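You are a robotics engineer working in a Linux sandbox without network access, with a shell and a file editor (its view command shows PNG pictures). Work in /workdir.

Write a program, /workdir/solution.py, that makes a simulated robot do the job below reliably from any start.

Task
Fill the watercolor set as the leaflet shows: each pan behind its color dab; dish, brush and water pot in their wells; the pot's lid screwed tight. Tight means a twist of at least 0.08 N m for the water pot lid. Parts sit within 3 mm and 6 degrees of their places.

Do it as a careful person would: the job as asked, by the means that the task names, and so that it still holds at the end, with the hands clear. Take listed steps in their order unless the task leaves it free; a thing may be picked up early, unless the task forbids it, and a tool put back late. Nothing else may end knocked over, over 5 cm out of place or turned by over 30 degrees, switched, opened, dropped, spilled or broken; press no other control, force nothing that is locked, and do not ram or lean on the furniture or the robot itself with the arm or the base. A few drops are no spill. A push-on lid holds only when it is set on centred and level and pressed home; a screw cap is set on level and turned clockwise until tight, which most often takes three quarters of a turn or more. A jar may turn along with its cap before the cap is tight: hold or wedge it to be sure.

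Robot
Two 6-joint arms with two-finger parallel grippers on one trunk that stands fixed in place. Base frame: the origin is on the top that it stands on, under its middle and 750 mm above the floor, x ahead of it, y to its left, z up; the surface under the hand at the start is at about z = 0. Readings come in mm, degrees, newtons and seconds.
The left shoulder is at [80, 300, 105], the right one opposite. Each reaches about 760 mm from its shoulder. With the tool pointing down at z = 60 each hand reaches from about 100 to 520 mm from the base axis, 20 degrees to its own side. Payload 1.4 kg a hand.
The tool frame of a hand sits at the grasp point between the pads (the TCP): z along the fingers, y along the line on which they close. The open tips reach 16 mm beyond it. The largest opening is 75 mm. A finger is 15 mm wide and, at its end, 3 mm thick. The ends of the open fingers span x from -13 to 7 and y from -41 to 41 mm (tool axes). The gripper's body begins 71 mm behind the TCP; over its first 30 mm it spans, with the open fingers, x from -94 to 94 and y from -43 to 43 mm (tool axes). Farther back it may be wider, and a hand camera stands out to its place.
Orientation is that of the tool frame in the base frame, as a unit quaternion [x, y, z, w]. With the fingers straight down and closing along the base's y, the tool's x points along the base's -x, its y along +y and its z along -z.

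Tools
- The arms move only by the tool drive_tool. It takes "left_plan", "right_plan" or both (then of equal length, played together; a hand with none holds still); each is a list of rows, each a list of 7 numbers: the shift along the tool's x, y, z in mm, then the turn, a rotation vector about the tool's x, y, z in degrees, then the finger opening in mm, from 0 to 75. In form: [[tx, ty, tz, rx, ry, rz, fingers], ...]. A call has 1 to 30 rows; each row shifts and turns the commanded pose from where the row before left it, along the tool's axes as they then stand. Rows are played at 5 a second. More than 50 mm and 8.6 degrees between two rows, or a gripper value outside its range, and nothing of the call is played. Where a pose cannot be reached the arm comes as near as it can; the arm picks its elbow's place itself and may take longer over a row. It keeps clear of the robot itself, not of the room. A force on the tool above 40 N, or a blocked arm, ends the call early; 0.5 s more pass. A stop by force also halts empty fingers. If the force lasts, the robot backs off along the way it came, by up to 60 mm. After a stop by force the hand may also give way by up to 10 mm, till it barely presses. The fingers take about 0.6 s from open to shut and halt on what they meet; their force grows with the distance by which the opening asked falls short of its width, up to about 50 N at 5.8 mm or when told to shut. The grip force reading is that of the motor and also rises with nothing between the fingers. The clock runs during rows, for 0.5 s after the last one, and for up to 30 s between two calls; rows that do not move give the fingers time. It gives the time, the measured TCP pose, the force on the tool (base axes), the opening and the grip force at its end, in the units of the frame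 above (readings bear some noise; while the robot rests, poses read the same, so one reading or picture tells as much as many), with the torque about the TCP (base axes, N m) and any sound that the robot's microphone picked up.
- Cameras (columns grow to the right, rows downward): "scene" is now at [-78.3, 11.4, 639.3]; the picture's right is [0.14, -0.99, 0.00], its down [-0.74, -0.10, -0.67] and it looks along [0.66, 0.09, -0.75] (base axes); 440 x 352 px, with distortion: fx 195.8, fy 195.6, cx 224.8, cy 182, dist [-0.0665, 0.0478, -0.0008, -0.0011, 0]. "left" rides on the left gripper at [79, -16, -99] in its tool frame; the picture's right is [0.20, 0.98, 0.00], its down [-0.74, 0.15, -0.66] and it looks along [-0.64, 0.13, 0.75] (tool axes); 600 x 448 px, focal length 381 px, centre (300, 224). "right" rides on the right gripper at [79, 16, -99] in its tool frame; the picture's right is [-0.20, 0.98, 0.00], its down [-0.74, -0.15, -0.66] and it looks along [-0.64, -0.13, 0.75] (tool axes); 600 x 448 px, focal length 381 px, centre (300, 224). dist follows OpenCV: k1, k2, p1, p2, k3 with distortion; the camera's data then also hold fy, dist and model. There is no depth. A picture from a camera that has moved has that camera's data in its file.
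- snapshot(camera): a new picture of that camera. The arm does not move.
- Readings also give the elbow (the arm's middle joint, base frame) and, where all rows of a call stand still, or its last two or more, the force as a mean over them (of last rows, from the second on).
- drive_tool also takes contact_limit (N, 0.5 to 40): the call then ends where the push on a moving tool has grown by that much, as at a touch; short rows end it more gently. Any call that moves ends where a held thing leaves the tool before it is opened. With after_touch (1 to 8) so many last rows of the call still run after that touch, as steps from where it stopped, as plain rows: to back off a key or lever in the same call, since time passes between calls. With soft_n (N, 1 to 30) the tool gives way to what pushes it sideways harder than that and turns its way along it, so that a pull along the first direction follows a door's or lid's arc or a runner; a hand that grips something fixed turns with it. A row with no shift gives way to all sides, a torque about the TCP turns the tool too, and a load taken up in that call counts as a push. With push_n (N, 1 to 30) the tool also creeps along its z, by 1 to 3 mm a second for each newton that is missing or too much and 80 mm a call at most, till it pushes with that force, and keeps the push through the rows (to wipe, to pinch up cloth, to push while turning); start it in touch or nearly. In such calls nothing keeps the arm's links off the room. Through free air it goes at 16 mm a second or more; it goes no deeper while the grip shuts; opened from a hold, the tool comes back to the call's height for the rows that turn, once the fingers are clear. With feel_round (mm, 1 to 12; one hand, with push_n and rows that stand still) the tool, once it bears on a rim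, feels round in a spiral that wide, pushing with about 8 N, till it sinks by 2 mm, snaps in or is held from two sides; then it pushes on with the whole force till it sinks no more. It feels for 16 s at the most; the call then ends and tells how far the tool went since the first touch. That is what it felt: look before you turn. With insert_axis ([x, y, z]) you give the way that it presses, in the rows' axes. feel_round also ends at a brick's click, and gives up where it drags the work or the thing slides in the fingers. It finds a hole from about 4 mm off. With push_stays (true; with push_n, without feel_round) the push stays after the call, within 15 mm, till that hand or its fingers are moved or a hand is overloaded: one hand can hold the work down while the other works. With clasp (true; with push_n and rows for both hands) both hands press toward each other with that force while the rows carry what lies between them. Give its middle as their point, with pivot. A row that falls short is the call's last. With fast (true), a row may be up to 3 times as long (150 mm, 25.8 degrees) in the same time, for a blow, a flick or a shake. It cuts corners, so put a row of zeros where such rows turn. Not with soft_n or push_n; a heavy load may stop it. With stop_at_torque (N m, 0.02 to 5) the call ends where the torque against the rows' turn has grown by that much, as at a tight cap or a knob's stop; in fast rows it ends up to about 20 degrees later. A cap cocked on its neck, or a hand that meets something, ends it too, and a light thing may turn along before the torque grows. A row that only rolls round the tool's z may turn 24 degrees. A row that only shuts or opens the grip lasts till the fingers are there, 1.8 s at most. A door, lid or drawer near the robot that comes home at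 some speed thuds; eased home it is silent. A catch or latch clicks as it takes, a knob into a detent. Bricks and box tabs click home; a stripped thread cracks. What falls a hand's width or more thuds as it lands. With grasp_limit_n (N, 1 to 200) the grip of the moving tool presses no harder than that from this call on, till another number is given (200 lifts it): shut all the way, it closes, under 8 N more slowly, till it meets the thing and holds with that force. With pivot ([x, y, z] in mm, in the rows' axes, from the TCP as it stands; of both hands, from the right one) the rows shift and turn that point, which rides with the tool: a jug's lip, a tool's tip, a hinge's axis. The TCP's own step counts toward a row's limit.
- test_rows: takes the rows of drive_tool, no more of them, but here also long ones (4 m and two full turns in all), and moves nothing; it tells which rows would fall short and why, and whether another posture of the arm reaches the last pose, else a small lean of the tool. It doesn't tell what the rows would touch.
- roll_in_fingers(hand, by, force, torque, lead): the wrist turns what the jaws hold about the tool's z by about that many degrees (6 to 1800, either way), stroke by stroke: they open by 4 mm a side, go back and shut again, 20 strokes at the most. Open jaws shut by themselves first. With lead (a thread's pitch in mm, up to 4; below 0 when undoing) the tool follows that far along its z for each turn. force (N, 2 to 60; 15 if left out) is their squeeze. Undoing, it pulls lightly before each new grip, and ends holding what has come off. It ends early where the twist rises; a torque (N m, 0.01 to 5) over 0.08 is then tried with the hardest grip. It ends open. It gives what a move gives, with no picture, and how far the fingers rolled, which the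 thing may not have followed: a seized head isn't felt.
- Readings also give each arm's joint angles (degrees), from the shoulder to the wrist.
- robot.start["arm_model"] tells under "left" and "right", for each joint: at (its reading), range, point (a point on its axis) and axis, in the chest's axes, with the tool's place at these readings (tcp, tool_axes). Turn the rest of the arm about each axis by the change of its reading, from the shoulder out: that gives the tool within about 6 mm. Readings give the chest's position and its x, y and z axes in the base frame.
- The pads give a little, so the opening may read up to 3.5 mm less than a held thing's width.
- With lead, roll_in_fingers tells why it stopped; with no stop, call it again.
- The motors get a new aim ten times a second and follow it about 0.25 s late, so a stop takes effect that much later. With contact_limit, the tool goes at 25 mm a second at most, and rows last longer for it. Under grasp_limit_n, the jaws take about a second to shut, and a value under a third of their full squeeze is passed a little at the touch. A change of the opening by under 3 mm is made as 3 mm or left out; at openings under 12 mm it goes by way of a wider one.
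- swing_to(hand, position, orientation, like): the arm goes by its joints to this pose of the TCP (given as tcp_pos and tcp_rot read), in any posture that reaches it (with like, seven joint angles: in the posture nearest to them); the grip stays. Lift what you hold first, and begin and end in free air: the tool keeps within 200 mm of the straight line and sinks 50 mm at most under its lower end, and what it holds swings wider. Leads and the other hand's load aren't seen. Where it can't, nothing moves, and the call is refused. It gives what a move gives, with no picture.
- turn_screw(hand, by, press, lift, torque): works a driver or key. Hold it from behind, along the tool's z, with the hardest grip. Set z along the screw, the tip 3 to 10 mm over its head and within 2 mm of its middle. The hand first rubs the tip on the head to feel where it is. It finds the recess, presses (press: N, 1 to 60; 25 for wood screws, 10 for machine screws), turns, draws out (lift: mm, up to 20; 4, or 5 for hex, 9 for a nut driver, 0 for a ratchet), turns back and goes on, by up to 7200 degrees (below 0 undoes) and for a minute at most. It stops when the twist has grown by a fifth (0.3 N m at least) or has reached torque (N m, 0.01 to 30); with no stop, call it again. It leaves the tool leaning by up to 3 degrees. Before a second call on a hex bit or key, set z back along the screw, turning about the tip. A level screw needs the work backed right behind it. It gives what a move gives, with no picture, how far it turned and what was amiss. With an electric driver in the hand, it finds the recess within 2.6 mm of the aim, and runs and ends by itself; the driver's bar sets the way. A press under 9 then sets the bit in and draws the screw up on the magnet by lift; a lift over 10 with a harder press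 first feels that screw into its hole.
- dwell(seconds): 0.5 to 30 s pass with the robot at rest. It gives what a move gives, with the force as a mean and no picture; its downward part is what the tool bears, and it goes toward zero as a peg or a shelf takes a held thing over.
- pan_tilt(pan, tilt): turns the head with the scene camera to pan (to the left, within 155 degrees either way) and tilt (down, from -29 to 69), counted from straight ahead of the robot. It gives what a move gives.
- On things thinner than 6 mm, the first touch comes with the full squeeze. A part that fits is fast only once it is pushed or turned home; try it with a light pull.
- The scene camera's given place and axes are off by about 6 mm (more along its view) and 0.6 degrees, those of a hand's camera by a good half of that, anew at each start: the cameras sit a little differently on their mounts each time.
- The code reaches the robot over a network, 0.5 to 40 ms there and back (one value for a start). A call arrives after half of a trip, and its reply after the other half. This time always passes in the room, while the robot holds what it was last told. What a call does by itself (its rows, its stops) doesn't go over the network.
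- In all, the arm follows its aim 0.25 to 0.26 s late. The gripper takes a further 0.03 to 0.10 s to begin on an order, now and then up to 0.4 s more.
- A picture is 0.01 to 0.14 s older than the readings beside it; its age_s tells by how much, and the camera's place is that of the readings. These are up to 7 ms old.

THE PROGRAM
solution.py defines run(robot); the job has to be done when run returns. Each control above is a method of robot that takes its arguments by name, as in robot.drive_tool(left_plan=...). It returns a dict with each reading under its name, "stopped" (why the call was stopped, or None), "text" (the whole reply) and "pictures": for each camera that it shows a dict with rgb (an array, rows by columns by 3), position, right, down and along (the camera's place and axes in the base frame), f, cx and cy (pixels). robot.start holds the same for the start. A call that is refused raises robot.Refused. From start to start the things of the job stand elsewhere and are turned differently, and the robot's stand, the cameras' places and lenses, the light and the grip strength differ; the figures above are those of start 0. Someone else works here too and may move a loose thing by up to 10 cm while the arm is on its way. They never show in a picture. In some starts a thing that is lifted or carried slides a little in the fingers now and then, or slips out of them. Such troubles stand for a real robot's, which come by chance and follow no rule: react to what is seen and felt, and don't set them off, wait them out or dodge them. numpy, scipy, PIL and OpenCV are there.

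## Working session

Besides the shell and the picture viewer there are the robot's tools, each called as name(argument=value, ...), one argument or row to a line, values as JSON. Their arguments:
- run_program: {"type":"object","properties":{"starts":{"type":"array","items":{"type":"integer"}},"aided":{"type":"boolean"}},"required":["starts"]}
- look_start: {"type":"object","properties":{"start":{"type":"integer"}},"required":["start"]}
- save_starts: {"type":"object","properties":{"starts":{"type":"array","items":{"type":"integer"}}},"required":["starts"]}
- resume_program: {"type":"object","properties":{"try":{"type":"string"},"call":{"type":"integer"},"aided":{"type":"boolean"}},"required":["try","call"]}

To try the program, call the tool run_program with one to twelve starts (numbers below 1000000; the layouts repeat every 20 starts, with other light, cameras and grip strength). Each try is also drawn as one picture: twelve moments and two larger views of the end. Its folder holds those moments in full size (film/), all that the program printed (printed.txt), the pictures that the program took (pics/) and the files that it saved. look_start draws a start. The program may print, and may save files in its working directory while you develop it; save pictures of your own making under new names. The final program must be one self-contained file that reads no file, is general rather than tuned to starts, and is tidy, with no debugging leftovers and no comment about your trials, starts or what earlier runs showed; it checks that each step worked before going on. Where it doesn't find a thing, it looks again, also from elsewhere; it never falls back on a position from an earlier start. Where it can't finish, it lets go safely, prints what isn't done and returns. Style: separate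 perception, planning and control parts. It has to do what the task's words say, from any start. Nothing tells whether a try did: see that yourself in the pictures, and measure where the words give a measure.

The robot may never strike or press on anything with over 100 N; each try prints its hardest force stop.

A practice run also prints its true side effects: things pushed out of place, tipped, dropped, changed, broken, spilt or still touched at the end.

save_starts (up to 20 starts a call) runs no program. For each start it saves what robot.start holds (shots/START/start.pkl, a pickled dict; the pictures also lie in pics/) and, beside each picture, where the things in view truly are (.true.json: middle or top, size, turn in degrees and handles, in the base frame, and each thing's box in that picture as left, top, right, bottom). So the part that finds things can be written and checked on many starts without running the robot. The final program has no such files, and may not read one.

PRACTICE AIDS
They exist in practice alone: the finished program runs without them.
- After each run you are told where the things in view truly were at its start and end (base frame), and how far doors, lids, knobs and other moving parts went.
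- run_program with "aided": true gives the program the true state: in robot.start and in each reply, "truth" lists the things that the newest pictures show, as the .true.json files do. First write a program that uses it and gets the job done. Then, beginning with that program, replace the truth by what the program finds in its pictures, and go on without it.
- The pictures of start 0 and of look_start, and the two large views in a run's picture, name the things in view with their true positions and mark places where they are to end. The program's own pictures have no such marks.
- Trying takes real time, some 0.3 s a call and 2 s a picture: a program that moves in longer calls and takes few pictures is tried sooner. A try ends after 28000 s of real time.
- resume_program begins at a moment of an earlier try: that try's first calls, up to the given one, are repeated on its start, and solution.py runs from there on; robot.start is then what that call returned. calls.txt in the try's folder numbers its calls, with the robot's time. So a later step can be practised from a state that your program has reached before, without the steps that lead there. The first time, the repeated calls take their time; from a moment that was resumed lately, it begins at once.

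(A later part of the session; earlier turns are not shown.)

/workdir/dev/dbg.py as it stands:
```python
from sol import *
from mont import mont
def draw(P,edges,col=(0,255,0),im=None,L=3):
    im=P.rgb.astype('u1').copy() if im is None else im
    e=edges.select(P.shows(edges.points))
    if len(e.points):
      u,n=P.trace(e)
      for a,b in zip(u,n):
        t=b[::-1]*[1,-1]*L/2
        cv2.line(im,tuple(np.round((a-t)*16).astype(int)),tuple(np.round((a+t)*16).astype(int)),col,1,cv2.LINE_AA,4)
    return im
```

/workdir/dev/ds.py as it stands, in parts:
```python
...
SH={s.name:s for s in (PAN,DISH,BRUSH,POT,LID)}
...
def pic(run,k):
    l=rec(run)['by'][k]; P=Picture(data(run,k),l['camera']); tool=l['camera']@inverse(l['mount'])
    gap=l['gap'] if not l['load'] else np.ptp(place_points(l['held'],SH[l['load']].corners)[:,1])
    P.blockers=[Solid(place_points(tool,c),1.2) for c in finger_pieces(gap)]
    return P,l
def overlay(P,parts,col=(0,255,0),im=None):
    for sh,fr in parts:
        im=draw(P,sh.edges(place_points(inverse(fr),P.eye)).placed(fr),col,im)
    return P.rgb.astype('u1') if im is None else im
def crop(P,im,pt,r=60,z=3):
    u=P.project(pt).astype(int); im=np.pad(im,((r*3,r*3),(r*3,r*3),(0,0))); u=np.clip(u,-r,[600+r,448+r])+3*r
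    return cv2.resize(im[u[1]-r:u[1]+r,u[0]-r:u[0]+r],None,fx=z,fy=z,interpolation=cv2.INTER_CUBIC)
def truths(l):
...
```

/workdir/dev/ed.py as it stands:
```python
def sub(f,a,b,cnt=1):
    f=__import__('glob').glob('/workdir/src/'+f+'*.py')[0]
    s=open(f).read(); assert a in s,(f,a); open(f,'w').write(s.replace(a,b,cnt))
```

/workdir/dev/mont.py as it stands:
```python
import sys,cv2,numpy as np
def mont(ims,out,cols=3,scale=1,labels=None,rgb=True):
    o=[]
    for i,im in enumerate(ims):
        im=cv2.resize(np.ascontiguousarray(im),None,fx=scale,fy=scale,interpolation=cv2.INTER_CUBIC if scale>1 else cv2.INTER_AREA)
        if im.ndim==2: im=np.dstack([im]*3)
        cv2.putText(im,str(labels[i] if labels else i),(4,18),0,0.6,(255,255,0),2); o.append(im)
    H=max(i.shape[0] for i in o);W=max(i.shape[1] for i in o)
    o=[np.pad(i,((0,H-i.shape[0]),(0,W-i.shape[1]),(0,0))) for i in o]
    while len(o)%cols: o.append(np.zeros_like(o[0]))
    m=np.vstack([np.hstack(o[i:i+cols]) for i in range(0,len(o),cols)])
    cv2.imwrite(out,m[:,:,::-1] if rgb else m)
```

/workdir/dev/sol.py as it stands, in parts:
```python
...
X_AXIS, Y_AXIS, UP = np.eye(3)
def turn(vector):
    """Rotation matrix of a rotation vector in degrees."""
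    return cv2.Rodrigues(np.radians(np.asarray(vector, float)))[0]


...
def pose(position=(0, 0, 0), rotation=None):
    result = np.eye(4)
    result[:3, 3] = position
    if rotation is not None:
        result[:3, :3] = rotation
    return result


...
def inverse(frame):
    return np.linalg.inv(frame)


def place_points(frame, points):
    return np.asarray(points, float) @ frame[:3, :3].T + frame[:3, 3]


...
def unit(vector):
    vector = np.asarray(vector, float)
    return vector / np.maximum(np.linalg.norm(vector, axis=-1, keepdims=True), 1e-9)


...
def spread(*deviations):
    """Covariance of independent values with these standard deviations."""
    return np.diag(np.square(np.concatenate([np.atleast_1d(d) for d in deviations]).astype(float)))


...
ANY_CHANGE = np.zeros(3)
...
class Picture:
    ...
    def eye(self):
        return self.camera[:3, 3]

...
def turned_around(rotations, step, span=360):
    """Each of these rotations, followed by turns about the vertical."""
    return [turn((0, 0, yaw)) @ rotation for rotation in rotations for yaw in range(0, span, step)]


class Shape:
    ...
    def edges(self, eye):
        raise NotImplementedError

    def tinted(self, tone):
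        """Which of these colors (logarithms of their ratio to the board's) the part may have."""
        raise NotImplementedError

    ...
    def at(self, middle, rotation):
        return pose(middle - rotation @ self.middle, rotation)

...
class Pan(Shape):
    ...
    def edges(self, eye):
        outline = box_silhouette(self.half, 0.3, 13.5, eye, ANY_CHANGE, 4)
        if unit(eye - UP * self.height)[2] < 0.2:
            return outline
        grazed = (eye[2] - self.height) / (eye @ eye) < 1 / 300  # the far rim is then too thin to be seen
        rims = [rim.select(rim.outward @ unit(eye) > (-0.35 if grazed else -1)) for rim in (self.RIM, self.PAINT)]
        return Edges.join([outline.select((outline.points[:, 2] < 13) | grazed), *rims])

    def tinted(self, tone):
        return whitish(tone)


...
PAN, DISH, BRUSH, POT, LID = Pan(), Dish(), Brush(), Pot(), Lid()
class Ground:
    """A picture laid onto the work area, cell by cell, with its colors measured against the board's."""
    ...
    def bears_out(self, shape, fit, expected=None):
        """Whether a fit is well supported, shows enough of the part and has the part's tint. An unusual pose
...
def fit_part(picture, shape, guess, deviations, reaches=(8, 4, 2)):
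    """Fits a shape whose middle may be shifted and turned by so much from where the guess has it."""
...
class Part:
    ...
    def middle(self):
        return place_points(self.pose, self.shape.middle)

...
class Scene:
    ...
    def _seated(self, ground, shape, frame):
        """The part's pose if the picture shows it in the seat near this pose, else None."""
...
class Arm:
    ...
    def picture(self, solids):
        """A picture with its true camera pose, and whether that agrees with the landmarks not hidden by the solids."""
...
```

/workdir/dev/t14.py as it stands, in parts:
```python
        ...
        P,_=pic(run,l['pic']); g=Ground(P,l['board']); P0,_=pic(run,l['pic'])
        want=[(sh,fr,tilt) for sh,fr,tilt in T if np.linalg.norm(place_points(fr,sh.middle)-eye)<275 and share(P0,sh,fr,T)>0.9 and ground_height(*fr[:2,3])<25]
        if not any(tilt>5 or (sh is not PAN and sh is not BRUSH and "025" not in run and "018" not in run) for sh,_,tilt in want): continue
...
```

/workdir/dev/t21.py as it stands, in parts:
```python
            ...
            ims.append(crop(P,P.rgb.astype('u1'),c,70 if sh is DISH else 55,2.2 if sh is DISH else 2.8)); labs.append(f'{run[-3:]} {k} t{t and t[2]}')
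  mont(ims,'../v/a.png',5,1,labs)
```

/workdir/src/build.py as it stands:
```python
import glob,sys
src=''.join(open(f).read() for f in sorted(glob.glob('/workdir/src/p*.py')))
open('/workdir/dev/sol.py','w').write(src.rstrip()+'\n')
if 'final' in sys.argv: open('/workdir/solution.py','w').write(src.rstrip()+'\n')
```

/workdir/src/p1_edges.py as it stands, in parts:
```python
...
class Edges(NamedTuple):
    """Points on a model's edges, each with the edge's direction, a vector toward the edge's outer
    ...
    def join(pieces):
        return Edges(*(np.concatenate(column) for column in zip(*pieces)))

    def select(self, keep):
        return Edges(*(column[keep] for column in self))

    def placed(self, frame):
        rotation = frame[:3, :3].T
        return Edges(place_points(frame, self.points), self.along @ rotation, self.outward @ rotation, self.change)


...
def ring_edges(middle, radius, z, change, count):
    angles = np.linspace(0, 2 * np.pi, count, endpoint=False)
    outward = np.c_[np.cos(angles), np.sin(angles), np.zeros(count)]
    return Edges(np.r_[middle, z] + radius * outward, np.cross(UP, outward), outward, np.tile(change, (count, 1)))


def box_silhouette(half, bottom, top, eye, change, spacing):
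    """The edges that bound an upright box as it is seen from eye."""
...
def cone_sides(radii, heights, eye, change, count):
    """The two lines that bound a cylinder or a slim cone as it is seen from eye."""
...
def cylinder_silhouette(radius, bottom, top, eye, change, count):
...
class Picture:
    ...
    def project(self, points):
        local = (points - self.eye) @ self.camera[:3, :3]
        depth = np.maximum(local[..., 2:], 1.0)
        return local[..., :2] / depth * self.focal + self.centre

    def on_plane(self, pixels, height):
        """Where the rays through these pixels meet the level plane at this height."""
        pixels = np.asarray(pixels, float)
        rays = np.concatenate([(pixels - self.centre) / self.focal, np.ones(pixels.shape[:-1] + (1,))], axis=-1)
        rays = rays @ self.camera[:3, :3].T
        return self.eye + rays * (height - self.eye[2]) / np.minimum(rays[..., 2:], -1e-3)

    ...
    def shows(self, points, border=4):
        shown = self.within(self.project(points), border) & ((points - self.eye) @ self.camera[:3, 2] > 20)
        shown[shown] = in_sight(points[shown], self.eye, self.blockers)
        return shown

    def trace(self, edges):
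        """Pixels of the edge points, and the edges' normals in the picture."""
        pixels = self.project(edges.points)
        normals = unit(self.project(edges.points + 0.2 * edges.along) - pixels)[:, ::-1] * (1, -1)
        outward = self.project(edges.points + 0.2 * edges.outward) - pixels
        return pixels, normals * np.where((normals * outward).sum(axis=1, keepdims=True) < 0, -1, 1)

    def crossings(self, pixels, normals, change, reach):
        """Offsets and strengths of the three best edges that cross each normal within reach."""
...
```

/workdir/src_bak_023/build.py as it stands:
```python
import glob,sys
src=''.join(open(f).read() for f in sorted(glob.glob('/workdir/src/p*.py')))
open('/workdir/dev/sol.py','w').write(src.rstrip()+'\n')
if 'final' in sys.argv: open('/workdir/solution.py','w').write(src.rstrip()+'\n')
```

View /workdir/v/a.png

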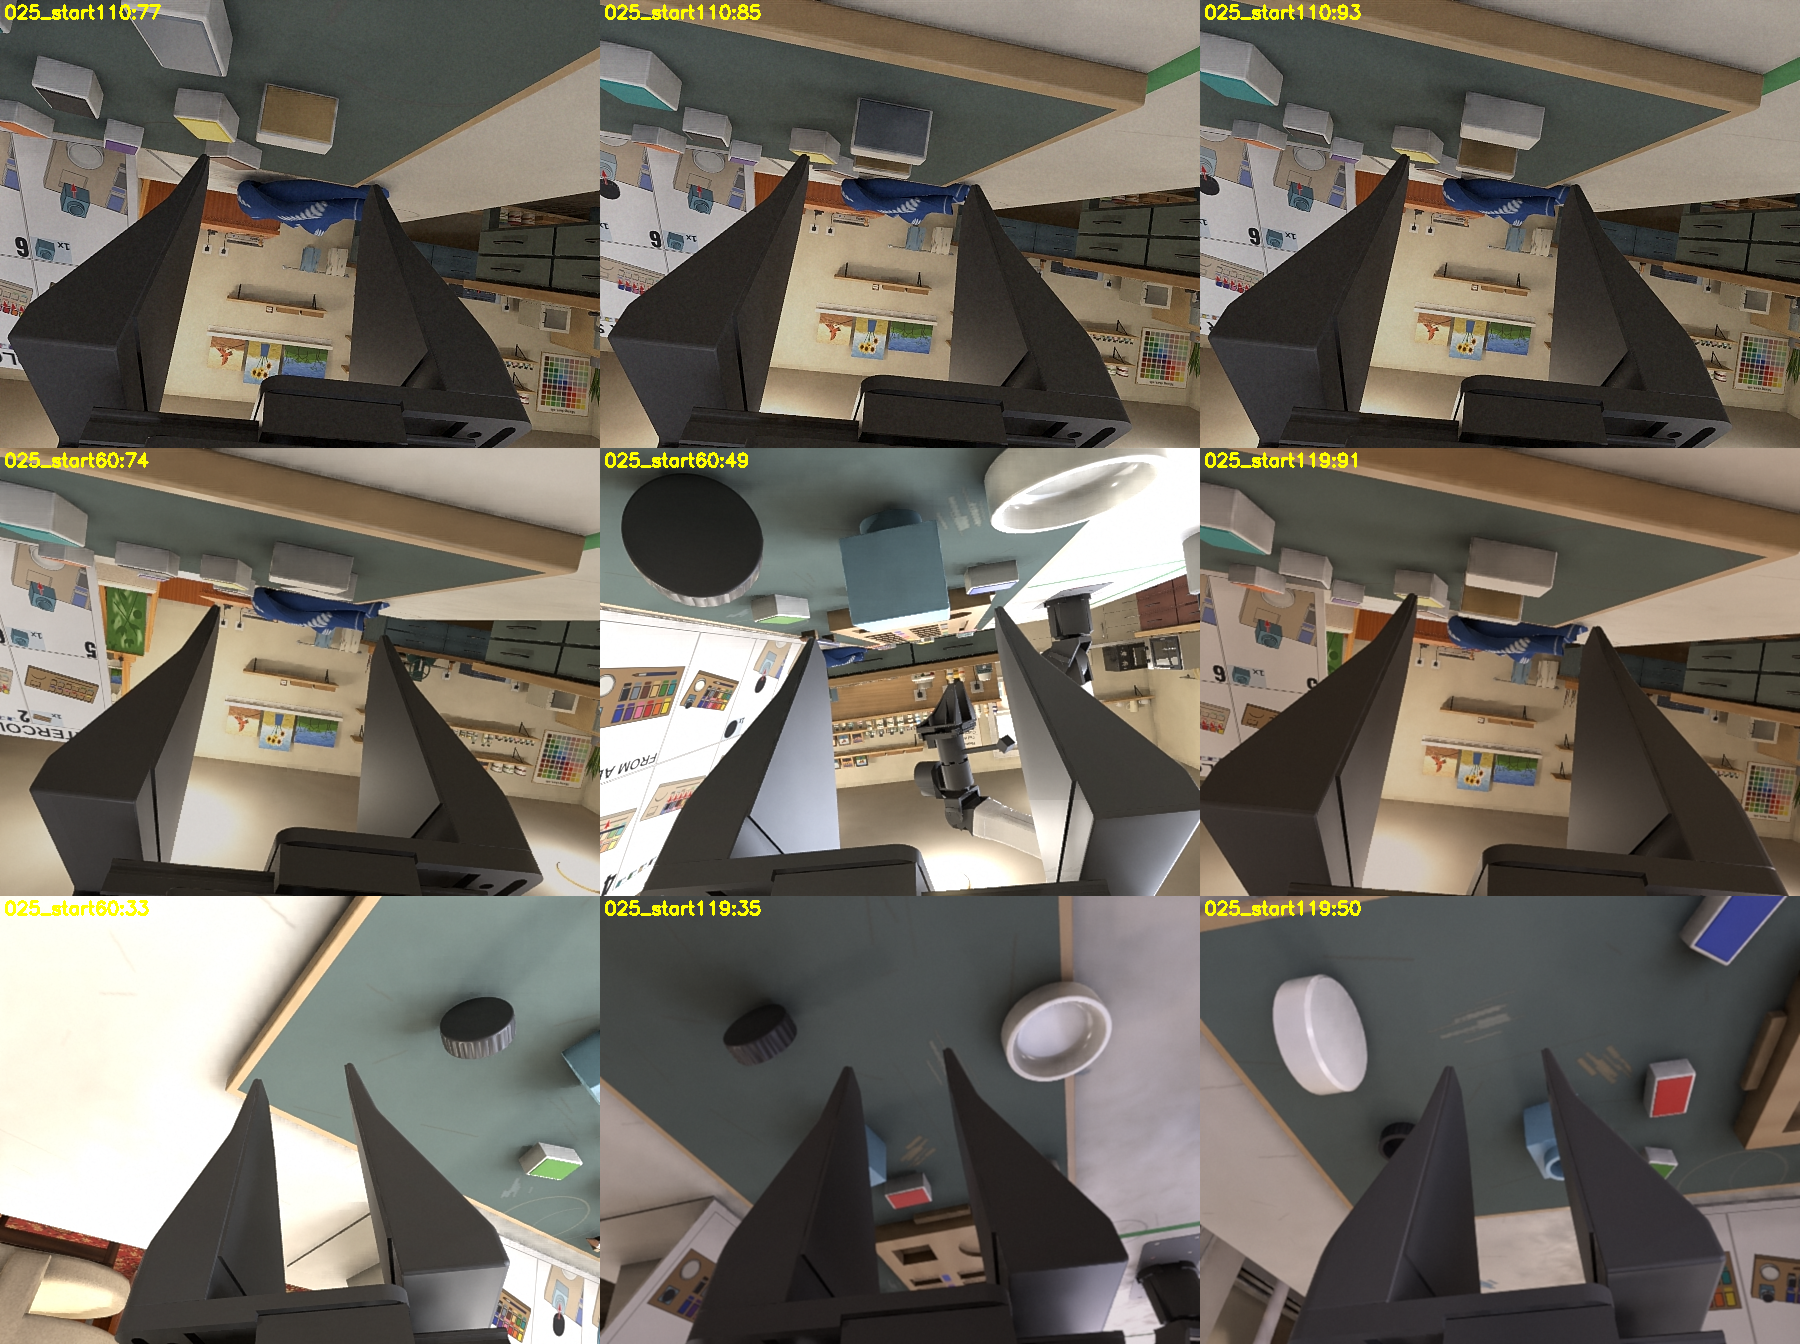

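```bash
cd /workdir/dev; cat t16.py; python3 - <<'E'
from ed import sub
sub('p4','''    if abs(place_points(start, shape.middle)[2] - middle[2]) > 9:''','''    if np.linalg.norm(place_points(start, shape.middle) - middle) > 13:''')
sub('p4','''        tinted = shape.tinted(self.tones) & (self.notable | (shape not in (PAN, DISH)))
''','''        tinted = shape.tinted(self.tones) & (self.notable | (shape not in (PAN, DISH)))
        tinted &= unit(self.picture.eye - self.POINTS)[..., 2] > self.GRAZING
''')
sub('p4','''    CELL, LEVEL, RANGE = 2.0, 20.0, 320.0
''','''    CELL, LEVEL, RANGE = 2.0, 20.0, 320.0
    GRAZING = 0.35  # a view that rises by less than this tells little
''')
sub('p5','''            return False
        found = self._seated(ground, shape, part.pose)
''','''            return False
        distance *= 2 if unit(picture.eye - part.middle)[2] < Ground.GRAZING else 1
        found = self._seated(ground, shape, part.pose)
''')
E
cd ..; python3 src/build.py; cd dev; python3 t16.py dish 025_start119:50 025_start119:51 025_start119:64 | cut -c1-200 | head -60; python3 - <<'E'
from ds import *
for run,k in (('025_start60',33),('025_start60',36),('025_start60',50),('025_start119',34),('025_start119',35),('025_start119',36),('025_start119',37),('025_start119',38)):
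    P,l=pic(run,k); g=Ground(P,l['board']); m=place_points([t for t in truths(l) if t[0] is LID][0][1],LID.middle)
    c=P.on_plane(P.project(m),20); near=np.linalg.norm(g.POINTS-c,axis=-1)<13; T=g.tones[near]
    print(run,k,'g',np.percentile(T[:,1],[10,30,50,70,90]),'r-g',np.percentile(T[:,0]-T[:,1],[10,30,50,70,90]),LID.tinted(T).mean())
E
```

```text
from ds import *
import sys,sol
name=sys.argv[1]; sh=SH[name]
old=sol.fit_resting; fits=[]
def fr(P,s,g):
    f=old(P,s,g); fits.append(f); return f
sol.fit_resting=fr
oi=Ground._identify
def ident(self,s,cells):
    fits.clear(); r=oi(self,s,cells)
    if s is sh: print('   cand',cells.mean(axis=0)[:2].round(),len(cells),r is not None,[(f'{f.support:.2f}/{f.weakest:.2f}',place_points(f.pose,s.middle).round().tolist(),round(angle_between(f.pose[:3,2],UP))) for f in sorted(fits,key=lambda f:-f.support)[:2]])
    return r
Ground._identify=ident
ims=[]
for a in sys.argv[2:]:
    run,k=a.split(':'); k=int(k); print(a)
    P,l=pic(run,k); g=Ground(P,l['board'])
    t=sh.tinted(g.tones)&g.shown; im=np.dstack([t*255,(t&g.notable)*255,g.shown*90]).astype('u1')
    ys,xs=np.nonzero(g.shown); ims.append(cv2.resize(np.pad(im,((0,200),(0,300),(0,0)))[ys.min():ys.min()+200,xs.min():xs.min()+300],(600,400)))
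    sc=Scene(); sc.observe(g)
mont(ims,'/workdir/v/a.png',3,1,sys.argv[2:])
025_start119:50
   cand [ -52. -375.] 578 False [('0.71/0.56', [-65.0, -361.0, 38.0], 89), ('0.71/0.56', [-65.0, -361.0, 38.0], 89)]
025_start119:51
   cand [ -38. -371.] 441 False [('0.70/0.59', [-64.0, -360.0, 38.0], 89), ('0.70/0.59', [-64.0, -360.0, 38.0], 89)]
025_start119:64
   cand [ -65. -297.] 581 False [('0.80/0.24', [-65.0, -299.0, 20.0], 180), ('0.80/0.24', [-65.0, -299.0, 20.0], 180)]
   cand [-209. -187.] 206 False [('0.33/0.04', [-228.0, -175.0, 26.0], 90), ('0.31/0.04', [-228.0, -181.0, 26.0], 90)]
   cand [-209. -228.] 127 False [('0.33/0.16', [-209.0, -210.0, 22.0], 38), ('0.21/0.05', [-212.0, -213.0, 22.0], 39)]
025_start60 33 g [-1.17 -1.14 -1.13 -1.1  -0.37] r-g [0.06 0.07 0.08 0.1  0.13] 0.9393939393939394
025_start60 36 g [-1.17 -1.15 -1.13 -0.5  -0.13] r-g [0.05 0.06 0.07 0.08 0.11] 0.8181818181818182
025_start60 50 g [-1.13 -1.1  -1.07 -0.39 -0.06] r-g [0.05 0.07 0.08 0.09 0.12] 0.8382352941176471
025_start119 34 g [-1.2  -1.18 -1.15 -1.14 -0.47] r-g [0.08 0.09 0.1  0.11 0.12] 0.9541984732824428
025_start119 35 g [-1.05 -1.01 -0.94 -0.48 -0.31] r-g [0.08 0.08 0.09 0.1  0.12] 0.9924812030075187
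025_start119 36 g [-1.04 -0.99 -0.69 -0.31 -0.2 ] r-g [0.06 0.07 0.08 0.09 0.11] 0.9402985074626866
025_start119 37 g [-1.46 -1.32 -1.17 -0.64 -0.55] r-g [0.06 0.09 0.1  0.11 0.13] 0.9236641221374046
025_start119 38 g [-0.89 -0.59 -0.53 -0.45 -0.27] r-g [0.01 0.09 0.1  0.11 0.13] 0.8384615384615385
```

```bash
cd /workdir/dev; python3 t16.py lid 025_start60:33 025_start60:36 025_start119:34 025_start119:35 025_start119:37 | cut -c1-200; python3 t16.py pan 025_start110:81 025_start110:89  025_start60:71 025_start119:77 025_start119:88| grep -E "^025|[ -]\[? ?-?[0-9]+\. +3[05-9][0-9]\.\].*False" | cut -c1-200; cat > t23.py <<'E'
# per-edge-point support at the best fit
from ds import *
import sys
ims=[];labs=[]
for a in sys.argv[1:]:
    run,k,name=a.split(':'); k=int(k); sh=SH[name]
    P,l=pic(run,k)
    for s,fr,tilt in truths(l):
        if s is not sh or tilt<5: continue
        mid=place_points(fr,sh.middle)
        if not P.shows(mid[None])[0]: continue
        rots=turned_around([turn((0,tilt,0)),turn((tilt,0,0))],10)
        f=max((fit_part(P,sh,sh.at(mid,r),spread([1]*3,[2,2,5]),(4,2)) for r in rots),key=lambda f:f.merit)
        e=sh.edges(place_points(inverse(f.pose),P.eye)).placed(f.pose); e=e.select(P.shows(e.points))
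        px,n=P.trace(e); off,st=P.crossings(px,n,e.change,2); sup=np.minimum(4*np.clip((st-2)/10,0,1),1)*np.exp(-(off/1.1)**2); sup=sup.max(1)
        r=70 if sh in(DISH,POT) else 45; z=210/r
        im=crop(P,P.rgb.astype('u1'),mid,r,z); u=P.project(mid).astype(int)
        im=(255*(im/im.max())**0.8).astype('u1')
        for p,s_ in zip(px,sup): cv2.circle(im,tuple(((p-u+r+0.5)*z).astype(int).tolist()),2,(int(255*(1-s_)),int(255*s_),0),-1)
        ims.append(im); labs.append(f'{run[-3:]}:{k} {f.support:.2f}/{f.weakest:.2f}')
mont(ims,'../v/a.png',4,1,labs)
E
python3 t23.py 025_start119:50:dish 025_start119:64:dish 025_start60:33:lid 025_start60:36:lid 025_start119:34:lid 025_start119:37:lid 025_start110:81:pan 025_start110:89:pan 025_start60:71:pan 025_start119:77:pan 025_start119:88:pan
```

```text
025_start60:33
   cand [  37. -354.] 228 False [('0.75/0.47', [33.0, -360.0, 28.0], 90), ('0.75/0.47', [33.0, -360.0, 28.0], 90)]
025_start60:36
   cand [  41. -357.] 191 False [('0.66/0.58', [33.0, -360.0, 28.0], 90), ('0.65/0.58', [33.0, -360.0, 28.0], 90)]
025_start119:34
   cand [  38. -354.] 243 False [('0.71/0.39', [36.0, -359.0, 28.0], 90), ('0.71/0.39', [36.0, -359.0, 28.0], 90)]
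025_start119:35
   cand [  39. -356.] 220 False [('0.72/0.55', [35.0, -358.0, 29.0], 51), ('0.70/0.53', [35.0, -358.0, 30.0], 51)]
   cand [  15. -203.] 120 False [('0.66/0.37', [14.0, -198.0, 23.0], 2), ('0.64/0.37', [14.0, -196.0, 21.0], 1)]
025_start119:37
   cand [  38. -366.] 206 False [('0.80/0.58', [36.0, -360.0, 28.0], 90), ('0.80/0.57', [36.0, -360.0, 28.0], 90)]
025_start110:81
   cand [-23. 366.] 137 False [('0.80/0.69', [-17.0, 362.0, 23.0], 141), ('0.77/0.58', [-16.0, 361.0, 26.0], 140)]
   cand [-103.  388.] 27 False [('0.55/0.32', [-116.0, 403.0, 23.0], 28), ('0.51/0.18', [-117.0, 399.0, 22.0], 28)]
025_start110:89
   cand [-79. 365.] 163 False [('0.66/0.45', [-66.0, 360.0, 23.0], 90), ('0.66/0.45', [-66.0, 360.0, 23.0], 90)]
   cand [-21. 366.] 139 False [('0.67/0.38', [-13.0, 359.0, 32.0], 83), ('0.67/0.37', [-14.0, 360.0, 31.0], 83)]
025_start60:71
   cand [-75. 363.] 174 False [('0.80/0.55', [-69.0, 362.0, 23.0], 144), ('0.80/0.58', [-69.0, 362.0, 23.0], 144)]
   cand [-105.  379.] 25 False [('0.30/0.17', [-82.0, 372.0, 28.0], 83), ('0.29/0.14', [-88.0, 373.0, 21.0], 96)]
025_start119:77
   cand [ -8. 357.] 156 False [('0.98/0.88', [-17.0, 359.0, 23.0], 90), ('0.98/0.88', [-17.0, 359.0, 23.0], 90)]
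025_start119:88
   cand [-68. 301.] 174 False [('0.70/0.59', [-66.0, 299.0, 23.0], 90), ('0.70/0.59', [-66.0, 299.0, 23.0], 90)]
   cand [-185.  394.] 172 False [('0.36/0.24', [-192.0, 414.0, 11.0], 82), ('0.35/0.12', [-192.0, 412.0, 17.0], 89)]
   cand [-213.  366.] 85 False [('0.23/0.07', [-219.0, 386.0, 13.0], 25), ('0.22/0.04', [-222.0, 387.0, 10.0], 23)]
   cand [-12. 358.] 33 False [('0.99/0.99', [-16.0, 369.0, 23.0], 90), ('0.99/0.99', [-16.0, 369.0, 23.0], 90)]
```

View /workdir/v/a.png

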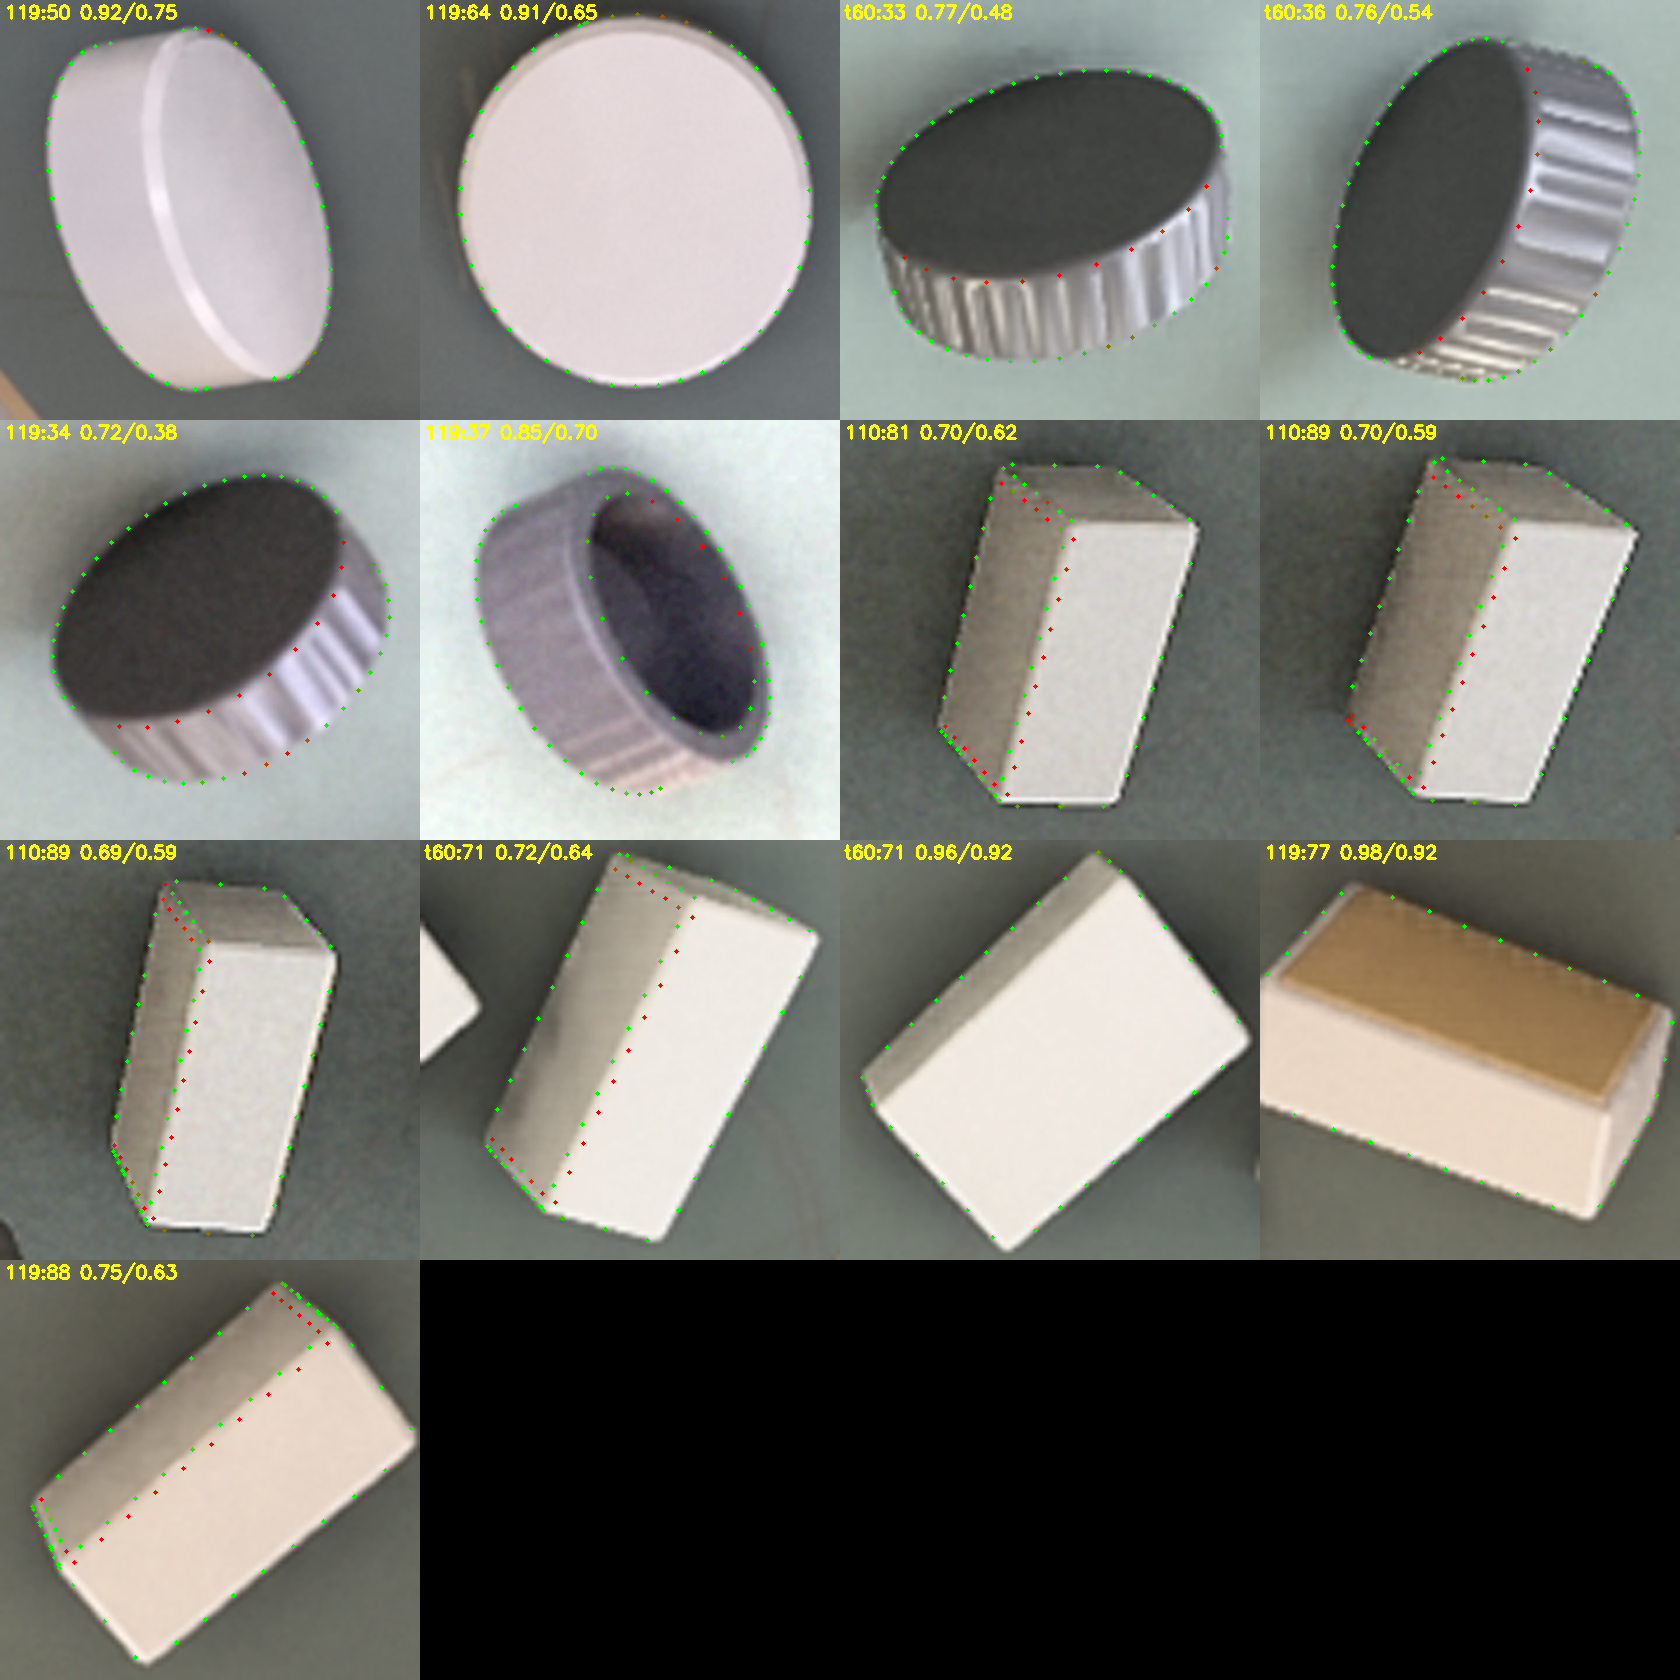

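```bash
cd /workdir/dev; python3 - <<'E'
from ed import sub
sub('p1','''def box_silhouette(half, bottom, top, eye, change, spacing):
    """The edges that bound an upright box as it is seen from eye."""''','''def box_edges(half, bottom, top, eye, spacing, creases=False):
    """The edges that bound an upright box as it is seen from eye, and if asked those between the faces seen."""''')
sub('p1','''        if (a * (eye - middle)[i] > half[i]) != (b * (eye - middle)[j] > half[j]):
''','''        faces_seen = sum(side * (eye - middle)[axis] > half[axis] for side, axis in ((a, i), (b, j)))
        if 0 < faces_seen <= 1 + creases:
''')
sub('p1','centre + along, outward, change, count, (0.12','centre + along, outward, ANY_CHANGE, count, (0.12')
sub('p1','''def cylinder_silhouette(radius, bottom, top, eye, change, count):
    pieces = [cone_sides((radius, radius), (bottom, top), eye, change, 2)]
    for z, side in ((top, 1), (bottom, -1)):
        ring = ring_edges((0, 0), radius, z, change, count)
        wall_seen = ring.outward @ eye > radius
        ring = ring._replace(outward=ring.outward + side * UP)
        pieces.append(ring.select(wall_seen != (side * (eye[2] - z) > 0)))
''','''def cylinder_edges(radius, bottom, top, eye, count, creases=False):
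    """As box_edges, for an upright cylinder."""
    pieces = [cone_sides((radius, radius), (bottom, top), eye, ANY_CHANGE, 2)]
    for z, side in ((top, 1), (bottom, -1)):
        ring = ring_edges((0, 0), radius, z, ANY_CHANGE, count)
        faces_seen = (ring.outward @ eye > radius) + int(side * (eye[2] - z) > 0)
        ring = ring._replace(outward=ring.outward + side * UP)
        pieces.append(ring.select((faces_seen > 0) & (faces_seen <= 1 + creases)))
''')
sub('p4','box_silhouette(self.half, 0.3, 13.5, eye, ANY_CHANGE, 4)','box_edges(self.half, 0.3, 13.5, eye, 4)')
sub('p4','box_silhouette(self.half, 0, self.SHOULDER, eye, ANY_CHANGE, 3)','box_edges(self.half, 0, self.SHOULDER, eye, 3, creases)')
sub('p4','cylinder_silhouette(25.95, 0.8, 14.2, eye, ANY_CHANGE, 44)','cylinder_edges(25.95, 0.8, 14.2, eye, 44)')
sub('p4','cylinder_silhouette(16.47, 0.25, 11.45, eye, ANY_CHANGE, 44)','cylinder_edges(16.47, 0.25, 11.45, eye, 44)')
sub('p4','cylinder_silhouette(self.NECK_RADIUS, self.SHOULDER, self.height, eye, ANY_CHANGE, 16)','cylinder_edges(self.NECK_RADIUS, self.SHOULDER, self.height, eye, 16)')
sub('p4','''        if unit(eye)[2] < -0.3:
            return Edges.join([outline, self.mark])
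''','')
sub('p4','''    def edges(self, eye):
        raise NotImplementedError
''','''    def edges(self, eye):
        """The edges of the upright part, as seen from this point of its frame."""
        raise NotImplementedError

    def bare_edges(self, eye):
        """The edges that show however the part lies to the light."""
        if self.round:
            return cylinder_edges(self.rounding, 0.06 * self.height, 0.95 * self.height, eye, 44, True)
        return box_edges(self.half, 0.3, self.height - 0.4, eye, 3, True)

    def model(self, frame):
        return self.edges if frame[2, 2] > 0.6 else self.bare_edges

    def edges_at(self, frame, eye):
        return self.model(frame)(place_points(inverse(frame), eye)).placed(frame)
''')
sub('p4','''    def edges(self, eye):
        body = box_edges''','''    def bare_edges(self, eye):
        return self.edges(eye, True)

    def edges(self, eye, creases=False):
        body = box_edges''')
sub('p4','''    def unrolled(self, frame):''','''    bare_edges = edges

    def unrolled(self, frame):''')
sub('p4','edges = shape.edges(place_points(inverse(guess), picture.eye)).placed(guess)','edges = shape.edges_at(guess, picture.eye)')
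sub('p4','len(shape.edges(eye).points)','len(shape.model(fit.pose)(eye).points)')
sub('p4','edges = shape.edges(eye + shape.middle)','edges = shape.model(guess)(eye + shape.middle)')
sub('p5','shape.edges(place_points(inverse(part.pose), picture.eye)).placed(part.pose).points','shape.edges_at(part.pose, picture.eye).points')
sub('p4','''        rival = 0.0  # an unusual pose has to fit clearly better than the usual ones did
''','''        good, rival = [], 0.0  # an unusual pose has to fit clearly better than the usual ones did
''')
sub('p4','''            good = [fit for fit in fits if self.bears_out(shape, fit) and fit.support > rival]
            if good:
                return max(good, key=lambda fit: fit.merit).pose
            rival = 0.1 + max([fit.support for fit in fits], default=0)
        return None
''','''            good += [fit for fit in fits if self.bears_out(shape, fit) and fit.support > rival]
            if any(fit.pose[2, 2] > 0.6 for fit in good):
                break
            rival = 0.1 + max([fit.support for fit in fits if fit.pose[2, 2] > 0.6], default=0)
        return max(good, key=lambda fit: fit.merit).pose if good else None
''')
E
cd ..; python3 src/build.py; cd dev; sed -i 's/sh.edges(place_points(inverse(fr),P.eye)).placed(fr)/sh.edges_at(fr,P.eye)/g' ds.py; sed -i 's/sh.edges(place_points(inverse(f.pose),P.eye)).placed(f.pose)/sh.edges_at(f.pose,P.eye)/' t23.py
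sed -i 's/if np.linalg.norm(place_points(fr,sh.middle)-eye)<275 and/if np.linalg.norm(place_points(fr,sh.middle)-eye)<275 and unit(eye-place_points(fr,sh.middle))[2]>0.4 and/' t14.py
(python3 t14.py 1 025_start60 025_start110 > /tmp/a.txt &  python3 t14.py 1 025_start119 > /tmp/b.txt; wait); cat /tmp/a.txt /tmp/b.txt | cut -c1-620
```

```text
miss 025_start110 80 pan [-16. 361.  23.] 90 d224 [(14, 90)]
false 025_start110 80 pan [-16.94 353.48  34.18] [ 1.   -0.    0.01]
miss 025_start110 82 pan [-16. 361.  23.] 90 d224 []
miss 025_start110 83 pan [-16. 361.  23.] 90 d192 []
miss 025_start110 87 pan [-66. 360.  23.] 90 d202 [(9, 90)]
false 025_start110 87 pan [-67.92 354.92  30.71] [ 1.   -0.01 -0.01]
miss 025_start110 88 pan [-66. 360.  23.] 90 d242 [(11, 91)]
false 025_start110 88 pan [-67.51 352.28  30.8 ] [ 1.   -0.   -0.01]
miss 025_start110 90 pan [-16. 361.  23.] 90 d242 []
miss 025_start110 91 pan [-66. 360.  23.] 90 d174 []
miss 025_start110 98 pan [-67. 361.  19.] 180 d260 [(1, 0)]
miss 025_start110 98 pan [-16. 361.  23.] 90 d245 []
miss 025_start60 67 pan [-68. 362.  23.] 90 d206 []
miss 025_start60 67 pan [ 27. 270.  19.] 0 d255 []
false 025_start60 67 lid [ 23.51 270.55  30.48] [0.61 0.06 0.79]
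miss 025_start60 68 pan [-68. 362.  23.] 90 d214 []
miss 025_start60 69 pan [-68. 362.  23.] 90 d215 []
miss 025_start60 70 pan [-68. 362.  23.] 90 d209 []
miss 025_start60 72 pan [-68. 362.  23.] 90 d175 []
miss 025_start60 75 pan [ 27. 270.  19.] 0 d258 []
false 025_start60 75 lid [ 24.75 271.92  29.28] [0.6  0.06 0.79]
[('false', 5), (('dish', 0, True), 3), (('lid', 0, True), 1), (('lid', 90, True), 9), (('pan', 0, False), 2), (('pan', 0, True), 77), (('pan', 180, False), 1), (('pan', 180, True), 28), (('pan', 90, False), 13), (('pan', 90, True), 12), (('water pot', 0, True), 1), (('water pot', 180, True), 5), (('water pot', 90, True), 13)] 120.22335696220398
miss 025_start119 38 lid [  36. -359.   29.] 90 d203 []
miss 025_start119 39 lid [  36. -359.   29.] 90 d166 []
miss 025_start119 43 lid [  36. -361.   18.] 180 d207 []
miss 025_start119 44 lid [  36. -361.   18.] 180 d219 []
miss 025_start119 49 dish [ -65. -360.   38.] 90 d171 []
miss 025_start119 59 water pot [  36. -239.   30.] 90 d168 [(11, 83)]
false 025_start119 59 water pot [  30.36 -229.9    31.69] [-0.49  0.87  0.12]
miss 025_start119 67 pan [  15. -190.   19.] 0 d184 []
miss 025_start119 79 pan [-17. 359.  23.] 90 d217 []
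miss 025_start119 83 pan [-66. 299.  23.] 90 d175 []
miss 025_start119 85 pan [-66. 299.  23.] 90 d202 []
miss 025_start119 86 pan [-66. 299.  23.] 90 d213 []
miss 025_start119 88 pan [-66. 299.  23.] 90 d189 []
miss 025_start119 89 pan [-17. 359.  23.] 90 d186 []
[('false', 1), (('dish', 0, True), 2), (('dish', 180, True), 2), (('dish', 90, False), 1), (('dish', 90, True), 5), (('lid', 180, False), 2), (('lid', 180, True), 4), (('lid', 90, False), 2), (('lid', 90, True), 4), (('pan', 0, False), 1), (('pan', 0, True), 34), (('pan', 180, True), 5), (('pan', 90, False), 6), (('pan', 90, True), 11), (('water pot', 0, True), 2), (('water pot', 180, True), 6), (('water pot', 90, False), 1), (('water pot', 90, True), 6)] 78.66118907928467
```

```bash
cd /workdir/dev; python3 t16.py pan 025_start110:80 025_start110:82 025_start110:83 025_start60:67 025_start60:69 025_start119:85 025_start119:88| grep -E "^025|[ -]\[? ?-?[0-9]+\. +(3[05-9][0-9]|29[0-9])\.\].*False" | cut -c1-200; python3 t16.py lid 025_start119:38 025_start119:39 025_start119:43 025_start119:44 | cut -c1-200; python3 t23.py 025_start110:80:pan 025_start110:82:pan 025_start110:83:pan 025_start60:67:pan 025_start60:69:pan 025_start119:85:pan  025_start119:38:lid 025_start119:43:lid 025_start119:49:dish "025_start119:59:water pot"
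```

```text
025_start110:80
025_start110:82
   cand [-184.  398.] 174 False [('0.33/0.09', [-202.0, 419.0, 7.0], 0), ('0.33/0.11', [-207.0, 410.0, 16.0], 90)]
   cand [-18. 367.] 132 False [('0.79/0.61', [-16.0, 361.0, 23.0], 90), ('0.79/0.60', [-16.0, 361.0, 23.0], 90)]
025_start110:83
   cand [-12. 365.] 140 False [('0.82/0.45', [-17.0, 361.0, 23.0], 90), ('0.82/0.45', [-17.0, 361.0, 23.0], 90)]
025_start60:67
   cand [-62. 368.] 129 False [('0.80/0.57', [-68.0, 361.0, 23.0], 90), ('0.80/0.57', [-68.0, 361.0, 23.0], 90)]
025_start60:69
   cand [-62. 370.] 130 False [('0.80/0.59', [-68.0, 361.0, 23.0], 90), ('0.80/0.59', [-68.0, 361.0, 23.0], 90)]
   cand [-195.  386.] 74 False [('0.39/0.08', [-209.0, 403.0, 19.0], 84), ('0.30/0.07', [-210.0, 412.0, 11.0], 84)]
025_start119:85
   cand [-63. 307.] 170 False [('0.79/0.48', [-65.0, 299.0, 23.0], 90), ('0.78/0.45', [-65.0, 299.0, 23.0], 90)]
   cand [-11. 376.] 135 False [('0.82/0.38', [-17.0, 359.0, 23.0], 90), ('0.82/0.39', [-17.0, 359.0, 23.0], 90)]
025_start119:88
   cand [-68. 301.] 174 False [('0.83/0.37', [-66.0, 299.0, 23.0], 90), ('0.83/0.37', [-66.0, 299.0, 23.0], 90)]
   cand [-185.  394.] 172 False [('0.37/0.11', [-194.0, 412.0, 18.0], 89), ('0.23/0.05', [-192.0, 415.0, 16.0], 90)]
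   cand [-213.  366.] 85 False [('0.21/0.04', [-218.0, 384.0, 11.0], 90), ('0.21/0.04', [-218.0, 383.0, 11.0], 90)]
   cand [-12. 358.] 33 False [('0.97/0.92', [-16.0, 361.0, 23.0], 90), ('0.92/0.74', [-16.0, 357.0, 28.0], 90)]
025_start119:38
   cand [  39. -363.] 156 False [('0.66/0.27', [36.0, -359.0, 28.0], 90), ('0.65/0.26', [36.0, -359.0, 28.0], 90)]
025_start119:39
   cand [  38. -361.] 119 False [('0.67/0.35', [35.0, -359.0, 32.0], 89), ('0.66/0.47', [36.0, -360.0, 28.0], 90)]
025_start119:43
   cand [  36. -363.] 247 False [('0.85/0.47', [36.0, -361.0, 18.0], 180), ('0.84/0.48', [36.0, -361.0, 18.0], 0)]
   cand [  14. -203.] 124 False [('0.59/0.32', [15.0, -196.0, 21.0], 1), ('0.58/0.30', [11.0, -203.0, 29.0], 90)]
025_start119:44
   cand [  38. -361.] 247 False [('0.86/0.48', [36.0, -361.0, 18.0], 180), ('0.86/0.43', [36.0, -361.0, 18.0], 180)]
```

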